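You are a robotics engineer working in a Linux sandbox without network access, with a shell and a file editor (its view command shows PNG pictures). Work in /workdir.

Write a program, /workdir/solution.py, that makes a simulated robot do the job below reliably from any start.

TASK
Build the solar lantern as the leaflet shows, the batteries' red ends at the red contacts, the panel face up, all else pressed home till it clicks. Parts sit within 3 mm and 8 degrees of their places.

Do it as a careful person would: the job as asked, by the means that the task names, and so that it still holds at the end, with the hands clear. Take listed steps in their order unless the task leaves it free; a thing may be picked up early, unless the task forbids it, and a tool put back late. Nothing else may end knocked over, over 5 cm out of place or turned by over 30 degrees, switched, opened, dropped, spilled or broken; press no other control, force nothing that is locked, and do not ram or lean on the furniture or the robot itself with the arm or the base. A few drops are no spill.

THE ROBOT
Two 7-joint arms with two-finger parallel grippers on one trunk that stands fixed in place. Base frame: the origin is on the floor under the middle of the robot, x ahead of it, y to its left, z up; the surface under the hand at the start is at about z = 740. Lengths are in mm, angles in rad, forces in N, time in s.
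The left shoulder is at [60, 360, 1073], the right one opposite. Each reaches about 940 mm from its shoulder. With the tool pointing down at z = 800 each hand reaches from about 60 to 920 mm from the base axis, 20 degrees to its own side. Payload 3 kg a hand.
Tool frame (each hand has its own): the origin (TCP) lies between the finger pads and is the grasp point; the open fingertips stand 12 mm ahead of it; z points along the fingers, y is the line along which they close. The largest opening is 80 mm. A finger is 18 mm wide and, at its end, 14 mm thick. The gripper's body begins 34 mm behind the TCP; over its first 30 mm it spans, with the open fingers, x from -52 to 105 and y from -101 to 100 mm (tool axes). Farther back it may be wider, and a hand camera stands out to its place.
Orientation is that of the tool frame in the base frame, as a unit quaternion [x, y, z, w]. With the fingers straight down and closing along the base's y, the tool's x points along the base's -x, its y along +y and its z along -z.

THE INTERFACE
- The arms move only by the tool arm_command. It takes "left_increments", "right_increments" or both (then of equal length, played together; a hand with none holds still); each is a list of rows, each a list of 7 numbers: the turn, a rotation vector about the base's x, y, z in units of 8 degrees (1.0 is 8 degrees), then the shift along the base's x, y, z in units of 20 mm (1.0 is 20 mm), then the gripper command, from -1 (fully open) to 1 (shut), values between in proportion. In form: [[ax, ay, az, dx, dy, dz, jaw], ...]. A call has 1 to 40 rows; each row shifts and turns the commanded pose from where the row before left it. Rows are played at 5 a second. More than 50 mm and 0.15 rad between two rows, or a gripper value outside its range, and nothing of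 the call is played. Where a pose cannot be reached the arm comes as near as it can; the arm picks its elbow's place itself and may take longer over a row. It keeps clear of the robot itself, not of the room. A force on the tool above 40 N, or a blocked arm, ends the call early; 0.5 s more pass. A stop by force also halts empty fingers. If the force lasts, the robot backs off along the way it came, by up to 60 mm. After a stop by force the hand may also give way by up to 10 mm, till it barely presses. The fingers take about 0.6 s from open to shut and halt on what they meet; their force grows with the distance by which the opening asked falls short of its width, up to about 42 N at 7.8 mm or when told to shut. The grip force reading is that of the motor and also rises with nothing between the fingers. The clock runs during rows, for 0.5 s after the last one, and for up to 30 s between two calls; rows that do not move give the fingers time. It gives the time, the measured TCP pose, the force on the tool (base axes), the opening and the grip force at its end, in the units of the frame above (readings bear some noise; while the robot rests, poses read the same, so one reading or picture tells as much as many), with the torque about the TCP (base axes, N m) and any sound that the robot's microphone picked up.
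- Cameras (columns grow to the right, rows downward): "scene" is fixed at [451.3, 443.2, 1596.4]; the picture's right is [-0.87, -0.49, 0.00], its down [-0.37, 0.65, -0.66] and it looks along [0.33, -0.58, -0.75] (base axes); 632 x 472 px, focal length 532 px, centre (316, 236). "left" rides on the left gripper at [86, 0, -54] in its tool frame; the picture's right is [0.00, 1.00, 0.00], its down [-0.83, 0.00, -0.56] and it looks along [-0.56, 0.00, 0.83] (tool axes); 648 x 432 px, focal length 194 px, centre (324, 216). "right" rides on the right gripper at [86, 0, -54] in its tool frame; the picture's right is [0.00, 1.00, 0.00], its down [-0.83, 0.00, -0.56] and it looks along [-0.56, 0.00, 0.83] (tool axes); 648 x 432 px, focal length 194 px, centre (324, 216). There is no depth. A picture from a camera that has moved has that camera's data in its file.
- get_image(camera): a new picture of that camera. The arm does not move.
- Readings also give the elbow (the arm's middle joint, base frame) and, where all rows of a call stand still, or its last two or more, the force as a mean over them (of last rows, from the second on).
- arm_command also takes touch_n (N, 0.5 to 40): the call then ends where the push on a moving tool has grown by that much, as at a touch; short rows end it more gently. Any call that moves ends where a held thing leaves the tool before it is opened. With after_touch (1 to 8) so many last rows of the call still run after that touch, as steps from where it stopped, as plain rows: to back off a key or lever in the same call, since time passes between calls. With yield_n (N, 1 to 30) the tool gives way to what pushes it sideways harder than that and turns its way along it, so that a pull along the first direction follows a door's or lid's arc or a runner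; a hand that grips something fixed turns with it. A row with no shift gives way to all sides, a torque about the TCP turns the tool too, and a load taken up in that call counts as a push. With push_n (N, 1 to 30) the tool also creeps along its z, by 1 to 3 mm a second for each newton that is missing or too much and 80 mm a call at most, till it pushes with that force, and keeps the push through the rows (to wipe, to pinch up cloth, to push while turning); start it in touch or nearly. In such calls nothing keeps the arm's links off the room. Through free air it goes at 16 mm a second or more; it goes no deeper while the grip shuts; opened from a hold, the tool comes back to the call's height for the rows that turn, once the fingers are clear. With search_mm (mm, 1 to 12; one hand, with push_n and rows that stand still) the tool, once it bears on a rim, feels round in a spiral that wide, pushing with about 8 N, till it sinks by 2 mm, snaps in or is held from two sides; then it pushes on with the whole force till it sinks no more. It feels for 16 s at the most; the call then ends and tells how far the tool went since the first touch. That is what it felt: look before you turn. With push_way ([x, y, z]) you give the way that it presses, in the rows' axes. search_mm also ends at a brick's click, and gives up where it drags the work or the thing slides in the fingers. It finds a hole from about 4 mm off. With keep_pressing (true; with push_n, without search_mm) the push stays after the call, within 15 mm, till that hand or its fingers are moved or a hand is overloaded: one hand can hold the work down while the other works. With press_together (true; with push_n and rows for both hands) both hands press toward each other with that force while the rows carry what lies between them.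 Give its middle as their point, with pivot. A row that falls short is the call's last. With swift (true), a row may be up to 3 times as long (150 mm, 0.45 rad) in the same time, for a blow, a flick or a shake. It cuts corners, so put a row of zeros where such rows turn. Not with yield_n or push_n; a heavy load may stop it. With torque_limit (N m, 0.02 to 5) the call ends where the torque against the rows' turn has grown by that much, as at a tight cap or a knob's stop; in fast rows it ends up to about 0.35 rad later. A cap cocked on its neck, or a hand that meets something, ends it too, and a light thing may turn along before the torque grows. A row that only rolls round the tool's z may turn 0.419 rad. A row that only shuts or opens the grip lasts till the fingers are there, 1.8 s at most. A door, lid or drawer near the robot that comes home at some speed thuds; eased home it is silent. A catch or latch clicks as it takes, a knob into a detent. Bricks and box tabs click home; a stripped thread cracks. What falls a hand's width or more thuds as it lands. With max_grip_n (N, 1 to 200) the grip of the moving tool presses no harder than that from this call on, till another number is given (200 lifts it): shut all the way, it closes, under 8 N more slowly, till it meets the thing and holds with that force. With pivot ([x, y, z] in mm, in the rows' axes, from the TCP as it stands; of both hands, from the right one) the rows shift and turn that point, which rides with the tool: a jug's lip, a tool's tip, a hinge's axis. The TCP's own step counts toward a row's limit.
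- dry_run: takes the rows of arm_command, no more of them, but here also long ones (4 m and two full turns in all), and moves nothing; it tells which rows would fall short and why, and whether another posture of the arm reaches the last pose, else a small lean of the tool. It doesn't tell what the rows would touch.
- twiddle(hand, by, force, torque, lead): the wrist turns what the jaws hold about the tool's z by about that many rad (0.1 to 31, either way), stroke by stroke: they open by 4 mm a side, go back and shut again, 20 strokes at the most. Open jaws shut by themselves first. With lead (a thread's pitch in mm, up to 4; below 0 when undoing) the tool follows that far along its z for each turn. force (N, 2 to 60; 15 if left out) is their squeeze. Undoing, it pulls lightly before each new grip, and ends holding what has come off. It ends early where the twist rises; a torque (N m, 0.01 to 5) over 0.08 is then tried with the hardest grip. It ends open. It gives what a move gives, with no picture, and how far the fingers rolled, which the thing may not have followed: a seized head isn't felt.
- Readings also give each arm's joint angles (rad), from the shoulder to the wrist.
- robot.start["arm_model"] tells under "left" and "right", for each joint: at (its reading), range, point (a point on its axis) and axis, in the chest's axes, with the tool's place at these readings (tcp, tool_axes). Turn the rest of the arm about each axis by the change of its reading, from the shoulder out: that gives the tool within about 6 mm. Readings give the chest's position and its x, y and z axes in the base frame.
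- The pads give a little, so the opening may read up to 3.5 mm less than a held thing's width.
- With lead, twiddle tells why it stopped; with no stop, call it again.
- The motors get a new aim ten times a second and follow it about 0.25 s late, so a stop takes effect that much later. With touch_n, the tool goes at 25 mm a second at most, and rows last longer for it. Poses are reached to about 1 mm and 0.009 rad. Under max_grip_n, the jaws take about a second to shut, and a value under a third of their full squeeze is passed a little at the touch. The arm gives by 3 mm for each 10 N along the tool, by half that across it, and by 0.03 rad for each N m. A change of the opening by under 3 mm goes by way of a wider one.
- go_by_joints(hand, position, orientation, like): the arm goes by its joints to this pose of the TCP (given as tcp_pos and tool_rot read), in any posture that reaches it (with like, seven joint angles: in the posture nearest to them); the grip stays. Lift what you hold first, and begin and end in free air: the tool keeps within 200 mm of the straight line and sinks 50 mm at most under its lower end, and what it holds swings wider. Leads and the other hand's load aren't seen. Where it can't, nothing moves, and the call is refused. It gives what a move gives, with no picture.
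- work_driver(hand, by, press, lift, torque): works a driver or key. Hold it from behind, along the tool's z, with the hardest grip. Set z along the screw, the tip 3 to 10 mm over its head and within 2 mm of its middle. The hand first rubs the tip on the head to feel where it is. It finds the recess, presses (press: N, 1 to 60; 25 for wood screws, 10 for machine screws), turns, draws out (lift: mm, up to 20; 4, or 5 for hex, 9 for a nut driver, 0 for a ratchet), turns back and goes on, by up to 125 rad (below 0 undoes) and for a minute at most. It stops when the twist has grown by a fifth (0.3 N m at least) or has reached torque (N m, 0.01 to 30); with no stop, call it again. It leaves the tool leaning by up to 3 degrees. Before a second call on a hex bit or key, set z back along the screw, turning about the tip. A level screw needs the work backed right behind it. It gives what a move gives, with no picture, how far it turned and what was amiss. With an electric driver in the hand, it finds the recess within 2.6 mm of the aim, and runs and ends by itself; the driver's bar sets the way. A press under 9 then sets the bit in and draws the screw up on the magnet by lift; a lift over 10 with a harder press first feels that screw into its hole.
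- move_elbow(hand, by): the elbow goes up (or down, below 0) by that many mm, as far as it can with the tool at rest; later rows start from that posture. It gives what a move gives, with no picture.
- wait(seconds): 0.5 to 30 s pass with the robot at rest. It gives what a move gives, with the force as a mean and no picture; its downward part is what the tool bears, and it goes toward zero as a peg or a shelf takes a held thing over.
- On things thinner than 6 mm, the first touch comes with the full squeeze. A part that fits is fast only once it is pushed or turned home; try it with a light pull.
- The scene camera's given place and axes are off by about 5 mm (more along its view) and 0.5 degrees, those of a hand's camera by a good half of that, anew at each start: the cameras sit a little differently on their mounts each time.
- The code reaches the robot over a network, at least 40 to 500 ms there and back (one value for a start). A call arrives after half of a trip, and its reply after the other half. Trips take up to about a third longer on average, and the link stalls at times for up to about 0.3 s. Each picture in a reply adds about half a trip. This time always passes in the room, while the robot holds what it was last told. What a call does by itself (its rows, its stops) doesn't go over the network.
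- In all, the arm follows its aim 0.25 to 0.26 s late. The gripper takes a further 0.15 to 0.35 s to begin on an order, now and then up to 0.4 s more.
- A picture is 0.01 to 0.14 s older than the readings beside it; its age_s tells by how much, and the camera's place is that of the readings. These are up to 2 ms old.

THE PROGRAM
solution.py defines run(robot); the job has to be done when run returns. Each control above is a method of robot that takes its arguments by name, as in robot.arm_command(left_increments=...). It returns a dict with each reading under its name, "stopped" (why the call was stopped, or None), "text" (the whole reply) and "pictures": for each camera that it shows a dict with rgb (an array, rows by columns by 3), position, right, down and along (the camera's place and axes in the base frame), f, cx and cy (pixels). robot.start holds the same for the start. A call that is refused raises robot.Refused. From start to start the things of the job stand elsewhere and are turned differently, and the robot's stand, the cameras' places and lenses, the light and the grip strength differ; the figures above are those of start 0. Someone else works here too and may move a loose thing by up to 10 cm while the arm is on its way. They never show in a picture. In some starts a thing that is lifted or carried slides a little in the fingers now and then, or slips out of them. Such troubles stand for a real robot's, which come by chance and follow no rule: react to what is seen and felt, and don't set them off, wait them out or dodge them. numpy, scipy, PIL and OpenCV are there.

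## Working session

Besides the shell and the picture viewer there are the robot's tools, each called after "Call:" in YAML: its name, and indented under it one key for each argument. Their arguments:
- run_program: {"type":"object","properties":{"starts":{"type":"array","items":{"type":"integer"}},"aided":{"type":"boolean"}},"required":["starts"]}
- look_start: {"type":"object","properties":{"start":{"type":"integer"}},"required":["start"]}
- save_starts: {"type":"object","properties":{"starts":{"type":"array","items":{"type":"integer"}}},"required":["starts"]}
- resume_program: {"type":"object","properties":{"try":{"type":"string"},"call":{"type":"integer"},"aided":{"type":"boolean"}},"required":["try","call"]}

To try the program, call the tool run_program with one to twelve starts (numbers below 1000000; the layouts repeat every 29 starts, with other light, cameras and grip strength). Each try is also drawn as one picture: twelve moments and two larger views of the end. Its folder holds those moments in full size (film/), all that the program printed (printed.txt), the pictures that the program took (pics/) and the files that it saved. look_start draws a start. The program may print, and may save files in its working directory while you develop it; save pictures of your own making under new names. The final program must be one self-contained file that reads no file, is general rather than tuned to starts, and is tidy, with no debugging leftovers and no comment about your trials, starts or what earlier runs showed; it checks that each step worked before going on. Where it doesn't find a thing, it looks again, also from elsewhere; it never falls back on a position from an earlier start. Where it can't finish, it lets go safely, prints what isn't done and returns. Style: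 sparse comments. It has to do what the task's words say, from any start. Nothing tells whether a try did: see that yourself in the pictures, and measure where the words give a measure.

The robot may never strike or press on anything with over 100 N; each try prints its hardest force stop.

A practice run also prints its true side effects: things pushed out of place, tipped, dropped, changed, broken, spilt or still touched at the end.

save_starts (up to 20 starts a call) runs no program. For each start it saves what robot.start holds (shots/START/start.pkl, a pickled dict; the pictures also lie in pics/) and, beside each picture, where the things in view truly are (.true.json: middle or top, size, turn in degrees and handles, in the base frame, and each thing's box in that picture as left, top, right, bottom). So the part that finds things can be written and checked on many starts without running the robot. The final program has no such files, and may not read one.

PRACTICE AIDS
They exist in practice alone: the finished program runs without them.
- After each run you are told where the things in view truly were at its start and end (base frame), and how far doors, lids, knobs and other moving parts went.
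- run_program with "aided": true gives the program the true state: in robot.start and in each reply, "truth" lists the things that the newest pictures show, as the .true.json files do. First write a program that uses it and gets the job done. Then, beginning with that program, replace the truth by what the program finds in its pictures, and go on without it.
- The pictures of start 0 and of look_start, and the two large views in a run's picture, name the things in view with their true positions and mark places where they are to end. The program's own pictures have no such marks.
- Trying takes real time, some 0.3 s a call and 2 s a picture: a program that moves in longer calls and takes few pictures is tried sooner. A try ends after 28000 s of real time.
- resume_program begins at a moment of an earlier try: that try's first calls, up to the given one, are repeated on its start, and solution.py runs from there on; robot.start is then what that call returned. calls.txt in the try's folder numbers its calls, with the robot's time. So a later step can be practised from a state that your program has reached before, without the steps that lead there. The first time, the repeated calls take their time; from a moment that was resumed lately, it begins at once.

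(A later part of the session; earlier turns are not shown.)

```bash
cd /workdir && cat src/d_arm.py src/e_plan.py
```

```text
# ---------------------------------------------------------------- the arms

SHOULDER = {'left': np.array([60.0, 360, 1073]), 'right': np.array([60.0, -360, 1073])}
MID_TWIST = {'left': -45, 'right': 45}
PARK = {'left': (430, 420, 1010), 'right': (430, -480, 1010)}
ELBOW_UP = [0, -0.45, 0, 2.7, 0, 0.9, 0]


def tool(p, yaw=0, lean=0):
    return pose(p, yaw * UP) @ pose(turn=(0, -lean, 0)) @ DOWN


def tilt(T):
    return np.degrees(np.arccos(np.clip(-T[..., 2, 2], -1, 1)))


def heading(T):
    return np.degrees(np.arctan2(-T[..., 1, 0] - T[..., 0, 1], T[..., 1, 1] - T[..., 0, 0]))


def twist(hand, T):
    """The way from the shoulder to the tool, and the wrist's turn from the middle of its range."""
    out = T[..., :3, 3] - SHOULDER[hand]
    middle = np.degrees(np.arctan2(out[..., 1], out[..., 0])) + MID_TWIST[hand]
    return middle, wrap(heading(T) - middle)


def stretch(hand, T):
    """The distance from the shoulder to the wrist."""
    z = T[..., :3, 2]
    v = T[..., :3, 3] - 207 * z - SHOULDER[hand]
    along = (v * z).sum(-1)
    return np.hypot(along, np.linalg.norm(v - along[..., None] * z, axis=-1) - 88)


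def strain(hand, T):
    """A cost of holding the tool so; inf where the arm cannot."""
    lean, reach, turn = tilt(T), stretch(hand, T), np.abs(twist(hand, T)[1])
    outward = (T[..., :2, 2] * unit((T[..., :3, 3] - SHOULDER[hand])[..., :2])).sum(-1) > 0.25
    cost = (lean / 20) ** 2 + lean / 30 + 3 * ramp(reach, 665, 712) ** 2 + 2 * ramp(turn, 100, 150) ** 2
    cost = cost + 3 * ramp(-reach, -380, -300) ** 2
    return np.where((lean < np.where(outward, 92, 56)) & (reach > 300) & (reach < 712) & (turn < 150), cost, np.inf)


def forearm(T, elbow):
    """Roughly the room that an arm takes between its wrist and its elbow."""
    wrist = apply(T, (0, 0, -207))
    return join(box(PALE, 55, 55, 55).moved(pose(wrist + k * (elbow - wrist))) for k in (0, 0.2, 0.4, 0.6))


def between(hand, A, B, step, ease=False):
    """Poses from A to B along a line, with the wrist going the way round that it can."""
    a, b = sum(twist(hand, A)), sum(twist(hand, B))
    if abs(wrap(b - a)) < 20:
        b = a + wrap(b - a)
    start = spin(-a) @ A
    swing = turn_between(start, spin(-b) @ B)
    size = max(distance(A, B) / step, (abs(b - a) + np.linalg.norm(swing)) / 7.4)
    s = np.linspace(0, 1, int(np.ceil(size * (1.55 if ease else 1) + 1e-6)) + 1)[1:]
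    poses = []
    for k in (s * s * (3 - 2 * s) if ease else s):
        poses.append(spin(a + k * (b - a)) @ pose(turn=k * swing) @ start)
        poses[-1][:3, 3] = A[:3, 3] + k * (B[:3, 3] - A[:3, 3])
    return poses


class Link:
    """The robot, its newest readings, and how often a joint was heard to snap shut or pop open."""

    def __init__(self, robot):
        self.robot, self.state, self.snaps, self.pops = robot, dict(robot.start), 0, 0

    def call(self, control, **arguments):
        try:
            reply = getattr(self.robot, control)(**arguments)
        except self.robot.Refused as refusal:
            raise Trouble(f'{control} was refused: {refusal}') from refusal
        heard = str(reply.get('heard'))
        self.snaps += heard.count('snap') + heard.count('click')
        self.pops += heard.count('pop')
        if control != 'dry_run':
            self.state.update(reply)
        return reply


class Arm:
    def __init__(self, link, hand):
        self.link, self.hand, self.state = link, hand, link.state
        self.camera, self.aim, self.doubt = Camera(), self.T, 1.0
        self.opening = min(80.0, self.width)
        self.held = self.grasp = self.bite = None

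    @property
    def T(self):
        T = pose(self.state[self.hand + '_tcp_pos'])
        T[:3, :3] = Rotation.from_quat(self.state[self.hand + '_tool_rot']).as_matrix()
        return T

    @property
    def width(self):
        return self.state[self.hand + '_grip_width']

    def solids(self):
        return gripper(self.width).moved(self.T)

    def rows(self, poses):
        steps = [np.r_[turn_between(A, B) / 8, (B - A)[:3, 3] / 20, 1 - self.opening / 40]
                 for A, B in zip([self.aim] + poses, poses)]
        return {self.hand + '_increments': np.array(steps).tolist()}

    def play(self, poses, **options):
        """Goes through the poses; returns why it stopped early, if it did."""
        for i in range(0, len(poses), 40):
            reply = self.link.call('arm_command', **self.rows(poses[i:i + 40]), **options)
            self.aim = poses[i:i + 40][-1]
            if reply['stopped'] or 'push_n' in options:
                self.aim, self.doubt = self.T, 3.0
            if self.held:
                self.held.put(self.T @ inv(self.grasp))
            if reply['stopped']:
                return reply['stopped']
        return None

    def route(self, goals, step, ease=True):
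        return [T for A, B in zip([self.aim] + goals, goals) for T in between(self.hand, A, B, step, ease)]

    def reaches(self, goals):
        poses = self.route(goals, 90, ease=False)
        poses = poses[::-int(np.ceil(len(poses) / 40))][::-1]
        return 'fall short' not in self.link.call('dry_run', **self.rows(poses))['text']

    def move(self, *goals, step=42):
        """Moves through free air and comes to rest."""
        stopped = self.play(self.route(list(goals), step))
        self.check_grip()
        if stopped:
            raise Trouble(f'the {self.hand} arm was stopped: {stopped}')
        if distance(self.T, self.aim) > 2.5:
            self.play([self.aim] * 2)
            self.doubt += 3.0 * (distance(self.T, self.aim) > 2.5)
        # The arm comes to rest a little beside its aim, at random; the aim is known from the mean.
        gain = self.doubt / (self.doubt + 0.3)
        self.aim, self.doubt = shifted(self.aim, gain * (self.T - self.aim)[:3, 3]), self.doubt * (1 - gain) + 0.01
        if distance(self.T, goals[-1]) > 25:
            raise Trouble(f'the {self.hand} arm fell short')

    def folded(self, limit=1.2):
        """Whether the elbow or the forearm has swung far round."""
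        return np.abs(self.state[self.hand + '_joint angles'])[[2, 4]].max() > limit

    def unfold(self, T):
        """Goes by the joints to a pose in free air, with the elbow up."""
        self.link.call('go_by_joints', hand=self.hand, position=T[:3, 3].tolist(),
                       orientation=Rotation.from_matrix(T[:3, :3]).as_quat().tolist(), like=ELBOW_UP)
        self.aim, self.doubt = self.T, 3.0

    def feel(self, length, force, step, way=-UP):
        """Goes along the way by length, or till it touches; returns whether it did."""
        return bool(self.play(self.route([shifted(self.aim, length * way)], step, ease=False), touch_n=force))

    def coax(self, most, way=-UP):
        """Touches ever harder till a joint snaps: a steady push would pop the joints below it."""
        snaps = self.link.snaps
        for force in (2, 2, 2.5, 2.5, 3, 3, 3, 3.5, 3.5, 4, 4, 4.5, 5, 6, 7, 8):
            if force > most or self.link.snaps > snaps or not self.feel(8, force, 0.5, way):
                break

    def push(self, force, rows):
        self.play([self.aim] * rows, push_n=force, yield_n=2, push_way=[0, 0, -1])

    def jaws(self, opening, **options):
        self.opening = opening
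        return self.play([self.aim], **options)

    def lost(self):
        return self.width < max(2, self.bite - 5)

    def check_grip(self):
        if self.held and self.lost():
            raise Trouble(f'the {self.held.kind.name} slipped out')


# ---------------------------------------------------------------- planning

HOVER = 70


def grips(kind):
    """Tool poses in a part's own frame from all round, with a cost and the part's width for each."""
    turns = range(0, 360, 15 if kind.round_grip else 180 if kind is BATTERY else 90)
    swings = np.array([tool((0, 0, 0), 0, lean) for lean in range(-180, 180, 5)])
    bites = [(pose((x, 0, height), yaw * UP) @ swings @ pose((0, 0, -depth)), 0.4 * i + 13 * (x != 0 or width != kind.width), width)
             for i, (height, depth, x, width) in enumerate(kind.bites) for yaw in turns if width == kind.width or yaw % 90 == 0]
    poses, costs, widths = zip(*bites)
    return np.concatenate(poses), np.repeat(costs, len(swings)), np.repeat(widths, len(swings))


def burden(hand, T):
    """The strain of a tool pose and of one well over it; inf where the hand would meet the table."""
    low = (T[..., 2, :3] @ PALM[:4].corners().T).min(-1) + T[..., 2, 3]
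    return np.where(low > TABLE + 8, strain(hand, T) + strain(hand, raised(T, HOVER)) / 4, np.inf)


def alike(kind, T):
    """All poses in which a part looks as it does in T."""
    return [T @ spin(yaw) for yaw in range(0, 360, kind.period or 15)]


def backed(T, length):
    """The tool drawn back upwards, along the faces of its pads."""
    return shifted(T, length * unit(UP - T[2, 1] * T[:3, 1]))


def crowding(T, opening, others, own):
    """A cost of going down to a tool pose; inf where the hand would touch something."""
    hand = gripper(opening)
    fingers, palm = (join(part.moved(backed(T, dz)) for dz in (0, 15, 35, HOVER)) for part in (hand[:4], hand[4:]))
    tips = min(fingers.gap(others + own, 8), fingers.lowest() - TABLE)
    rest = min(palm.gap(others, 25), palm.gap(own, 25) + 3, palm.lowest() - TABLE - 3)
    if tips < 0.6 or rest < 5:
        return np.inf
    return 1 / tips + 15 / rest


def taking(T, width, part, others):
    """The cost of taking a part at a tool pose, and the opening for it."""
    if not part.carrier and gripper(width)[:4].moved(T).gap(others, 1) < 0.3:
        return np.inf, 0
    return min((crowding(T, opening, others, part.solids()) + extra, opening)
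               for opening, extra in ((min(80, width + part.kind.wide), 0), (width + 6, 2)))


class Plan:
    def __init__(self, cost, arm, part, grasp, width, opening, goal):
        self.cost, self.arm, self.part, self.grasp, self.goal = cost, arm, part, grasp, goal
        self.width, self.opening, self.seat, self.origin = width, opening, None, part.T


def hover(goal, others):
    """How high over its goal a part is clear of all that stands round it."""
    near = others[np.linalg.norm(others.T[:, :2, 3] - goal[:2, 3], axis=1) < 130]
    return max(50, near.highest() + 24 - goal[2, 3]) if len(near.T) else 50


def plans(arm, part, goals, others):
    """Ways for an arm to bring a part to one of the goals, the best first."""
    kind, hand, goals = part.kind, arm.hand, np.array(goals)
    grasps, costs, widths = grips(kind)
    picks = part.T @ grasps
    costs = costs + burden(hand, picks) + 8 * np.abs(picks[:, 2, 1])
    keep = np.isfinite(costs) & (np.abs(picks[:, 2, 1]) < 0.75) & (picks[:, 2, 3] > TABLE + 5)
    grasps, picks, costs, widths = grasps[keep], picks[keep], costs[keep], widths[keep]
    places = goals[None] @ grasps[:, None]
    costs = (costs[:, None] + burden(hand, places) + strain(hand, raised(places, hover(goals[0], others))) / 100
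             + np.abs(twist(hand, places)[1] - twist(hand, picks)[1][:, None]) / 300
             + (ramp(picks[:, 0, 0], 0, 1)[:, None] + ramp(places[..., 0, 0], 0, 1)) / 3)
    found, at_pick, at_place = [], {}, {}
    for i, j in zip(*np.unravel_index(np.argsort(costs, axis=None), costs.shape)):
        if np.isinf(costs[i, j]) or len(found) >= 4 and costs[i, j] + 1.4 > found[3].cost:
            break
        if i not in at_pick:
            at_pick[i] = taking(picks[i], widths[i], part, others)
        if np.isinf(at_pick[i][0]):
            continue
        spot = tuple(np.round(places[i, j], 2).ravel() + 0.0)
        if spot not in at_place:
            opening = widths[i] + (2 if kind is BATTERY else kind.narrow + 2)
            at_place[spot] = crowding(places[i, j], opening, others, part.solids(goals[j]))
        cost = costs[i, j] + at_pick[i][0] + at_place[spot]
        if np.isfinite(cost):
            found.append(Plan(cost, arm, part, grasps[i], widths[i], at_pick[i][1], goals[j]))
            found.sort(key=lambda plan: plan.cost)
    return found[:4]


def thumbings(arms, part, others):
    """Arms, openings, poses and ways for pressing on a seated part from above or aslant; the best first."""
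    rated, kind = [], part.kind
    styles = [(kind.top, range(-30, 31, 15), 0, -UP)]
    if kind.flank:
        styles.append((kind.flank, (-50, -55, -60, -65), 9, unit(np.array([-1.0, 0, -1]))))
    for ((opening, x, z), leans, edge, way), G in itertools.product(styles, alike(kind, part.T)):
        hand = gripper(opening)
        for T in (G @ tool((x, 0, z), 0, lean) @ pose((-edge, 0, -12)) for lean in leans):
            room = min(min(hand.moved(T @ pose((0, 0, -back))).gap(others, 12) for back in (2, 20, 40, HOVER)),
                       hand[4:].moved(T).gap(others + part.solids(), 12), hand.moved(T).lowest() - TABLE)
            rated += [(strain(arm.hand, T) + 8 / room + distance(arm.T, T) / 100 + np.linalg.norm(turn_between(arm.T, T)) / 200,
                       arm, opening, T, G[:3, :3] @ way) for arm in arms if room > 0.3]
    return [r[1:] for r in sorted(rated, key=lambda r: r[0]) if np.isfinite(r[0])]


def pulls(part, others):
    """Slides that take a part farther into the open and into easy reach; the best first."""
    tall = others[others.T[:, 2, 3] > TABLE + 35]

    def plight(pull):
        solids, end = part.solids(shifted(part.T, pull)), part.middle() + pull
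        far = min(stretch(hand, tool(end)) for hand in HANDS)
        return max(0, far - 660) + max(0, 620 - end[0]) - solids.gap(tall, 110) - solids.gap(others, 25)

    rated, now = [], plight(np.zeros(3))
    for yaw, length in itertools.product(range(0, 360, 15), (35, 70, 110)):
        pull = length * spin(yaw)[:3, 0]
        gaps = [part.solids(shifted(part.T, k * pull)).gap(others, 3) for k in (0, 0.1, 0.25, 0.5, 0.75, 1)]
        if min(gaps) > min(gaps[0], 2) - 2 and plight(pull) < now - 8:
            rated.append((plight(pull), len(rated), pull))
    return [pull for _, _, pull in sorted(rated)]


def rakings(arms, part, others):
    """Yields arms, poses and pulls for raking a part out with the shut fingertips, and whether from behind or on top."""
    solids, hand = part.solids(), gripper(0)
    half = np.ptp(part.kind.solids.corners(), axis=0) / 2
    spots = [part.middle()] + [part.middle() + k * half[i] * part.T[:3, i] for k in (0.45, -0.45, 0.85, -0.85)
                               for i in range(3) if half[i] > 15 and abs(part.T[2, i]) < 0.5]
    floor = max(TABLE, solids.lowest()) + 1
    turns = [tool((0, 0, 0), yaw, lean) @ pose((0, 0, -12)) for yaw in range(0, 360, 15) for lean in (0, 15, -15, 30, -30, 45)]
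    turns = np.array([raised(T, -hand[:4].moved(T).lowest()) for T in turns])
    choices = itertools.product(enumerate(pulls(part, others)), enumerate(spots), (True, False))
    for (_, pull), (_, spot), behind in sorted(choices, key=lambda c: c[0][0] + 2 * c[1][0] - 8 * c[2]):
        tips = [np.r_[(spot - back * unit(pull))[:2], floor] for back in (20, 30, 42, 56, 72) * behind]
        tips = [tip for tip in tips if rod(DARK, 15, (0, 40)).moved(pose(tip)).gap(solids) > 0]
        if behind and not tips:
            continue
        poses = shifted(turns, tips[0] if behind else np.r_[spot[:2], floor])
        costs = np.array([strain(arm.hand, poses) + strain(arm.hand, shifted(poses, pull)) for arm in arms])
        for i in np.argsort(costs.min(0))[:np.isfinite(costs.min(0)).sum()]:
            T = poses[i]
            path = T, shifted(T, pull / 2), shifted(T, pull), raised(T, 30), raised(T, HOVER)
            if all(PALM.moved(G).gap(others, 7) > 6 and hand[:4].moved(G).gap(others, 2) > 1 for G in path) and (
                    PALM.moved(T).lowest() > TABLE + 6 and PALM.moved(T).gap(solids) > 3):
                yield arms[costs[:, i].argmin()], T, pull, behind
                break


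def passage(arm, goal, others, floor=0):
    """The lowest clear way to a tool pose: up, across and down. A detour turns the wrist while the tool hangs upright."""
    body = gripper(max(arm.width, arm.opening))
    if arm.held:
        body = body + arm.held.solids(inv(arm.grasp))
    start = arm.aim
    lifts = sorted(itertools.product((0, 25, 50, 80, 120, 170), repeat=2), key=lambda pair: 1.2 * pair[0] + pair[1])
    detours = (1, 0) if max(tilt(start), tilt(goal)) > 60 else (0, 1)
    for detour, margin, (up, down) in itertools.product(detours, (22, 12, 4), lifts):
        A, B = raised(start, max(up, floor - start[2, 3])), raised(goal, max(down, floor - goal[2, 3]))
        via = [tool((600, (A + B)[1, 3] / 2, max(A[2, 3], B[2, 3])), heading(max(A, B, key=tilt)))] * detour
        poses = [T for first, last in zip([A] + via, via + [B]) for T in between(arm.hand, first, last, 14)]
        if (stretch(arm.hand, np.array(poses)) < 716).all() and all(
                body.moved(T).gap(others, margin) >= margin and body.moved(T).lowest() > TABLE + margin for T in poses):
            return [A] * int(distance(A, start) > 0) + via + [B] * int(distance(B, goal) > 0) + [goal]
    return []


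def viewpoints(hand, place, others):
    """A few poses from which a hand's camera sees a place from different sides."""
    rated, body = [], gripper(80)
    points = place + np.array([(x, y, 6) for x, y, _ in square(15, 15)])
    for yaw, away, height, lean in itertools.product(range(-180, 180, 15), (0, 60, 120, 200), (890, 925, 970), (0, 20, 40)):
        T = tool(apply(pose((*place[:2], height), yaw * UP), (-away, 0, 0)), yaw, lean)
        camera = T @ MOUNT
        view = unit(place - camera[:3, 3])
        cost = strain(hand, T) / 6 + np.linalg.norm(place - camera[:3, 3]) / 100 + 3 * ramp(view[2], -0.65, -0.3)
        if np.isfinite(cost) and view @ camera[:3, 2] > 0.85 and body.moved(T).gap(others, 45) >= 45:
            rated.append((cost + 4 * (others.cast(camera[:3, 3], points)[0] < 0.95).mean(), view, T))
    chosen = []
    while rated and len(chosen) < 4:
        chosen.append(min(rated, key=lambda r: r[0] + sum(3 * ramp(r[1] @ c[1], 0.5, 1) ** 2 for c in chosen)))
        rated = [r for r in rated if r[1] @ chosen[-1][1] < 0.97]
    return sorted((T for _, _, T in chosen), key=lambda T: twist(hand, T)[1])


def lookouts(hand, part, holder, width, drop, screens, others):
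    """Poses from which a hand's camera sees a held part from the side, now and lower by drop; the best first."""
    low, body, rated = part.middle() - drop * UP, gripper(80), []
    points = outline(part.solids(), part.middle() + 300 * holder[:3, 1], 8)[0]
    grip = gripper(width).moved(holder)
    for yaw, away, height, lean in itertools.product(range(-120, 121, 15), (160, 200, 250, 310), (865, 900, 945), (20, 40)):
        T = tool(apply(pose((*low[:2], height), yaw * UP), (-away, 0, 0)), yaw, lean)
        eye = apply(T, MOUNT[:3, 3])
        view = unit(low - eye)
        cost = (strain(hand, T) / 6 + np.linalg.norm(low - eye) / 100 + 4 * (1 - abs(view @ holder[:3, 1]))
                + ramp(view[2], -0.15, 0))
        if np.isfinite(cost) and unit(part.middle() - eye) @ T[:3, 2] > 0.45 and body.moved(T).gap(others, 20) >= 20:
            hidden = [((screens + grip.moved(down)).cast(eye, apply(down, points))[0] < 0.99).mean()
                      for down in (np.eye(4), pose(-drop * UP))]
            rated.append((cost + 3 * sum(hidden), len(rated), T))
    spread = []
    for _, _, T in sorted(rated):
        if all(distance(T, other) > 55 for other in spread):
            spread.append(T)
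    return spread
```

```bash
cd /workdir && cat src/a_geom.py src/b_shapes.py
```

```text
"""Builds the solar lantern: batteries, lamp, shade, posts, roof, panel, frame.

Parts are found by fitting box-and-rod models to the hand cameras' pictures.
Lengths are in mm, angles in degrees, poses are 4 x 4 matrices in the base frame.
"""
import itertools

import cv2
import numpy as np
from scipy.spatial.transform import Rotation

TABLE = 740.0
UP = np.array([0.0, 0.0, 1.0])
HANDS = ('left', 'right')
WOOD, GREEN, GOLD, RED, BLUE, PALE, DARK, ANY = range(8)


class Trouble(Exception):
    """A step did not work."""


# ---------------------------------------------------------------- geometry

def pose(p=(0, 0, 0), turn=(0, 0, 0)):
    T = np.eye(4)
    T[:3, :3] = Rotation.from_rotvec(np.radians(turn)).as_matrix()
    T[:3, 3] = p
    return T


def spin(yaw):
    return pose(turn=(0, 0, yaw))


def inv(T):
    return np.linalg.inv(T)


def apply(T, points):
    return np.asarray(points, float) @ T[:3, :3].T + T[:3, 3]


def shifted(T, d):
    return pose(d) @ T


def raised(T, dz):
    return shifted(T, dz * UP)


def turned(T, turn, about):
    return pose(about, turn) @ pose(-np.asarray(about)) @ T


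def unit(v):
    return v / np.maximum(np.sqrt((v * v).sum(-1, keepdims=True)), 1e-9)


def turn_between(A, B):
    return np.degrees(Rotation.from_matrix(B[:3, :3] @ A[:3, :3].T).as_rotvec())


def distance(A, B):
    return np.linalg.norm(A[:3, 3] - B[:3, 3])


def wrap(angle):
    return (angle + 180) % 360 - 180


DOWN = pose(turn=(0, 180, 0))


class Solids:
    """Boxes and rods (round about their own z), each with a pose, half sizes and a colour."""

    def __init__(self, T, half, rod, colour):
        self.T, self.half, self.rod, self.colour = T, half, rod, colour

    def __add__(self, other):
        return Solids(*(np.concatenate(pair) for pair in zip(vars(self).values(), vars(other).values())))

    def __getitem__(self, keep):
        return Solids(*(a[keep] for a in vars(self).values()))

    def moved(self, T):
        return Solids(T @ self.T, self.half, self.rod, self.colour)

    def grown(self, d):
        return Solids(self.T, self.half + d, self.rod, self.colour)

    def lowest(self):
        upright = np.abs(self.T[:, 2, :3]) * self.half
        across = np.where(self.rod, np.hypot(upright[:, 0], upright[:, 1]), upright[:, 0] + upright[:, 1])
        return (self.T[:, 2, 3] - across - upright[:, 2]).min()

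    def highest(self):
        return -self.moved(DOWN).lowest()

    def corners(self):
        signs = np.array(list(itertools.product((1, -1), repeat=3)))
        return (self.T[:, None, :3, 3] + (signs * self.half[:, None]) @ self.T[:, :3, :3].transpose(0, 2, 1)).reshape(-1, 3)

    def cast(self, eye, points):
        """First hit of each ray (1 is at its point, inf is none) and the colour there."""
        rays, to = points - eye, self.T[:, :3, 3] - eye
        ways = unit(rays)
        middle = unit(ways.sum(0))
        cone = np.arccos(np.clip((ways @ middle).min(initial=1), -1, 1))
        size = np.linalg.norm(self.half, axis=1) / np.linalg.norm(to, axis=1)
        s = self[(size >= 1) | (np.arccos(np.clip(unit(to) @ middle, -1, 1)) < cone + np.arcsin(np.minimum(size, 1)))]
        if not len(s.T) or not len(points):
            return np.full(len(points), np.inf), np.full(len(points), WOOD)
        axes = s.T[:, :3, :3].transpose(2, 0, 1)
        o = (axes * (eye - s.T[:, :3, 3])).sum(2)[..., None]
        d = (axes.reshape(-1, 3) @ rays.T).reshape(3, len(s.T), -1) + 1e-12
        centre, spread = -o / d, s.half.T[..., None] / np.abs(d)
        near, far = (centre - spread).max(0), (centre + spread).min(0)
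        r = s.rod
        if r.any():
            o, d = o[:2, r], d[:2, r]
            A, B = (d * d).sum(0), (o * d).sum(0)
            square = B * B - A * ((o * o).sum(0) - s.half[r, :1] ** 2)
            root = np.sqrt(np.maximum(square, 0))
            near[r] = np.maximum(near[r], (-B - root) / A)
            far[r] = np.where(square > 0, np.minimum(far[r], (-B + root) / A), -1)
        t = np.where((near < far) & (near > 0), near, np.inf)
        first = t.min(0)
        return first, np.where(np.isfinite(first), s.colour[t.argmin(0)], WOOD)

    def gap(self, other, enough=40.0):
        """A lower bound of the distance to other solids, by separating axes."""
        d = other.T[None, :, :3, 3] - self.T[:, None, :3, 3]
        spans = [np.einsum('mij,mj->mi', np.abs(s.T[:, :3, :3]), s.half) for s in (self, other)]
        i, j = np.nonzero((np.abs(d) - spans[0][:, None] - spans[1][None]).max(2) < enough)
        if not len(i):
            return enough
        A, B = self.T[i, :3, :3], other.T[j, :3, :3]
        a, b = A.transpose(0, 2, 1), B.transpose(0, 2, 1)
        crossed = np.cross(a[:, :, None], b[:, None]).reshape(-1, 9, 3)
        axes = unit(np.concatenate([a, b, crossed, d[i, j, None]], 1))
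        apart = np.abs(axes @ d[i, j, :, None])[..., 0]
        for solids, k, R in ((self, i, A), (other, j, B)):
            e = np.abs(axes @ R) * solids.half[k, None]
            apart -= e[..., 2] + np.where(solids.rod[k, None], np.hypot(e[..., 0], e[..., 1]), e[..., 0] + e[..., 1])
        apart[np.linalg.norm(axes, axis=2) < 0.5] = -np.inf
        return min(enough, apart.max(1).min())


NOTHING = Solids(np.zeros((0, 4, 4)), np.zeros((0, 3)), np.zeros(0, bool), np.zeros(0, int))


def box(colour, x, y, z, rod=False):
    """A solid between limits; a single number stands for plus and minus that much."""
    lo, hi = np.array([sorted(v) if np.ndim(v) else (-v, v) for v in (x, y, z)], float).T
    return Solids(pose((lo + hi) / 2)[None], ((hi - lo) / 2)[None], np.array([rod]), np.array([colour]))


def rod(colour, radius, z, x=0, y=0):
    return box(colour, (x - radius, x + radius), (y - radius, y + radius), z, rod=True)


def join(solids):
    return sum(solids, NOTHING)


def fourfold(solids):
    return join(solids.moved(spin(a)) for a in (0, 90, 180, 270))


def walls(colour, inner, outer, z):
    return fourfold(box(colour, (inner, outer), outer, z))


def gripper(width):
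    fingers = join(box(DARK, 9, (s * width / 2, s * (width / 2 + 14)), (-6, 12))
                   + box(PALE, 10.5, (s * width / 2, s * (width / 2 + 27)), (-34, -6)) for s in (1, -1))
    return fingers + PALM


PALM = (box(PALE, 24, 102, (-50, -34)) + box(PALE, 33, 103, (-104, -50)) + box(DARK, (-52, -29), 35, (-82, -45))
        + box(DARK, (30, 106), 16, (-82, -46)) + rod(PALE, 58, (-270, -104)))


# ---------------------------------------------------------------- the parts

class Kind:
    """A sort of thing, with z up and 0 at its underside.

    key is its main colour and hint the colour it is searched by; it looks the same after a turn by period.
    """

    def __init__(self, name, solids, key, period, hint=None):
        self.name, self.solids, self.key, self.period, self.hint = name, solids, key, period, hint or key
        self.bites, self.press, self.gentle = [], 0, False

    def handled(self, width, bites, entry, wide=16, narrow=10, round_grip=False):
        """bites are heights on the part, depths in the pads and perhaps a shift along x and another width; the best first.

        entry is its way from first touch to home. The jaws are wider than it by wide to take it, by narrow to let go.
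        """
        self.width, self.bites, self.entry = width, [bite + (0, width)[len(bite) - 2:] for bite in bites], entry
        self.wide, self.narrow, self.round_grip = wide, narrow, round_grip

    def latched(self, press, top, flank=None, gentle=False):
        """It clicks home under press at most; a gentle part clicks onto another part, not onto the foot.

        top and flank give the opening, x and z for pressing on it with the fingertips.
        """
        self.press, self.top, self.flank, self.gentle = press, top, flank, gentle


SIGNS = list(itertools.product((1, -1), (1, -1)))
ON_SIDE = pose(turn=(0, 90, 0))
OTHER_END = pose((0, 0, 118), (180, 0, 0))
EASEL = pose((0, 0, 2), (-30, 0, 0))

FOOT = Kind('foot', box(GREEN, 52, 52, (0, 16)) + box(DARK, 29.5, 29.5, (16, 18.7))
            + fourfold(rod(DARK, 4.2, (16, 16.1), 42, 42))
            + join(box(RED if a > 0 else PALE, (25.8 * a, 28 * a), (10 * b, 22 * b), (18.7, 33)) for a, b in SIGNS),
            GREEN, 360)
BATTERY = Kind('battery', (rod(DARK, 7, (-24.4, 9.6)) + rod(RED, 7, (9.6, 22.8))).moved(raised(ON_SIDE, 7)), RED, 360)
LAMP = Kind('lamp unit', box(PALE, 33, 33, (0, 26.5)) + box(PALE, 23.8, 23.8, (26.5, 33)) + rod(PALE, 9, (33, 67)), PALE, 90)
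SHADE = Kind('shade', walls(PALE, 24.6, 27, (0, 66)) + walls(GREEN, 24.6, 27, (66, 72)), PALE, 90, GREEN)
POST = Kind('post', rod(GOLD, 3.9, (1.5, 113.5)) + rod(GOLD, 2, (0, 117.5)), GOLD, 0)
ROOF = Kind('roof', box(GREEN, 52, 52, (7.5, 13)) + box(GREEN, 22.2, 22.2, (0.5, 22.5)) + fourfold(
    rod(ANY, 5, (13, 13.1), 42, 42) + box(GREEN, (14.8, 24.8), (22.8, 24.8), (13, 27))
    + box(GREEN, (22.8, 24.8), (14.8, 24.8), (13, 27))), GREEN, 90)
PANEL = Kind('solar panel', box(DARK, 22, 22, (0, 2.9)) + box(ANY, 22, 22, (2.9, 3)) + box(BLUE, 20.5, 20.5, (3, 3.05)),
             BLUE, 180)
FRAME = Kind('panel frame', walls(GOLD, 26, 29, (0, 14.5)) + walls(GOLD, 19.5, 29, (14.5, 17)), GOLD, 90)
REST = Kind('parts rest', box(PALE, 85, 40, (0, 6)) + box(DARK, (31, 59), 14, (6, 15)), PALE, 360, BLUE)
HOLDER = Kind('post holder', box(PALE, 85, 25, (0, 25)), PALE, 180, GOLD)
LEAFLET = Kind('leaflet', box(ANY, 210, (0, 4), (0, 305)).moved(EASEL), PALE, 360)

BATTERY.handled(14, [(7, 7), (7, 8.5), (7, 9.7), (7, 7, 13), (7, 7, -13)], entry=14, narrow=4)
LAMP.handled(18, [(56, 0), (60, 0), (56, 4), (61, 8.5), (13, 14, 0, 66), (13, 24, 0, 66)], entry=18, wide=20, round_grip=True)
SHADE.handled(54, [(58, 0), (63, 0), (12, 0)], entry=8)
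POST.handled(8, [(98, 0), (104, 0), (104, 4), (98, 8.9), (106, 8.9), (78, 8.9), (59, 8.9), (30, 8.9), (8, 8.9)],
             entry=12, wide=14, narrow=8, round_grip=True)
ROOF.handled(44, [(19, 7), (19, 8.5), (3.5, 9)], entry=9)
PANEL.handled(44, [(1.5, 9.8), (1.5, 11.3)], entry=5, narrow=8)
FRAME.handled(58, [(11, 5), (11, 8), (6, 5)], entry=15, wide=14)

BATTERY.latched(12, top=(0, -7, 14))
LAMP.latched(15, top=(0, 0, 67), flank=(0, 30, 29))
SHADE.latched(12, top=(40, 0, 72), flank=(0, 27, 28), gentle=True)
POST.latched(10, top=(0, 0, 118))
ROOF.latched(12, top=(68, 0, 13), gentle=True)
FRAME.latched(12, top=(38, 0, 17), gentle=True)

STEPS = [(BATTERY, pose((0, 15, 20))), (BATTERY, pose((0, -15, 20))), (LAMP, pose((0, 0, 16))), (SHADE, pose((0, 0, 42))),
         *[(POST, pose((42 * a, 42 * b, 4))) for a, b in SIGNS],
         (ROOF, pose((0, 0, 107.5))), (PANEL, pose((0, 0, 130.3))), (FRAME, pose((0, 0, 120.5)))]
LOADS = {REST: [(BATTERY, pose((x, 0, 6), (0, 0, 90))) for x in (-15, -60)] + [(PANEL, pose((45, 0, 15)))],
         HOLDER: [(POST, pose((x, 0, 5))) for x in (-60, -20, 20, 60)]}


class Thing:
    """A thing in the room. What it carries moves with it."""

    def __init__(self, kind, T):
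        self.kind, self.T, self.load, self.carrier, self.clicked = kind, T, [], None, False

    def family(self):
        return [self] + self.load

    def solids(self, T=None):
        own = join(t.kind.solids.moved(t.T) for t in self.family())
        return own if T is None else own.moved(T @ inv(self.T))

    def middle(self):
        return self.kind.solids.moved(self.T).T[:, :3, 3].mean(0)

    def misfit(self, T):
        """How far its farthest corner is from where it would be in the pose T."""
        corners = self.kind.solids.corners()
        return np.linalg.norm(apply(self.T, corners) - apply(T, corners), axis=1).max()

    def put(self, T):
        change = T @ inv(self.T)
        for t in self.family():
            t.T = change @ t.T

    def ride(self, carrier):
        if self.carrier:
            self.carrier.load.remove(self)
        self.carrier = carrier
        if carrier:
            carrier.load.append(self)
```

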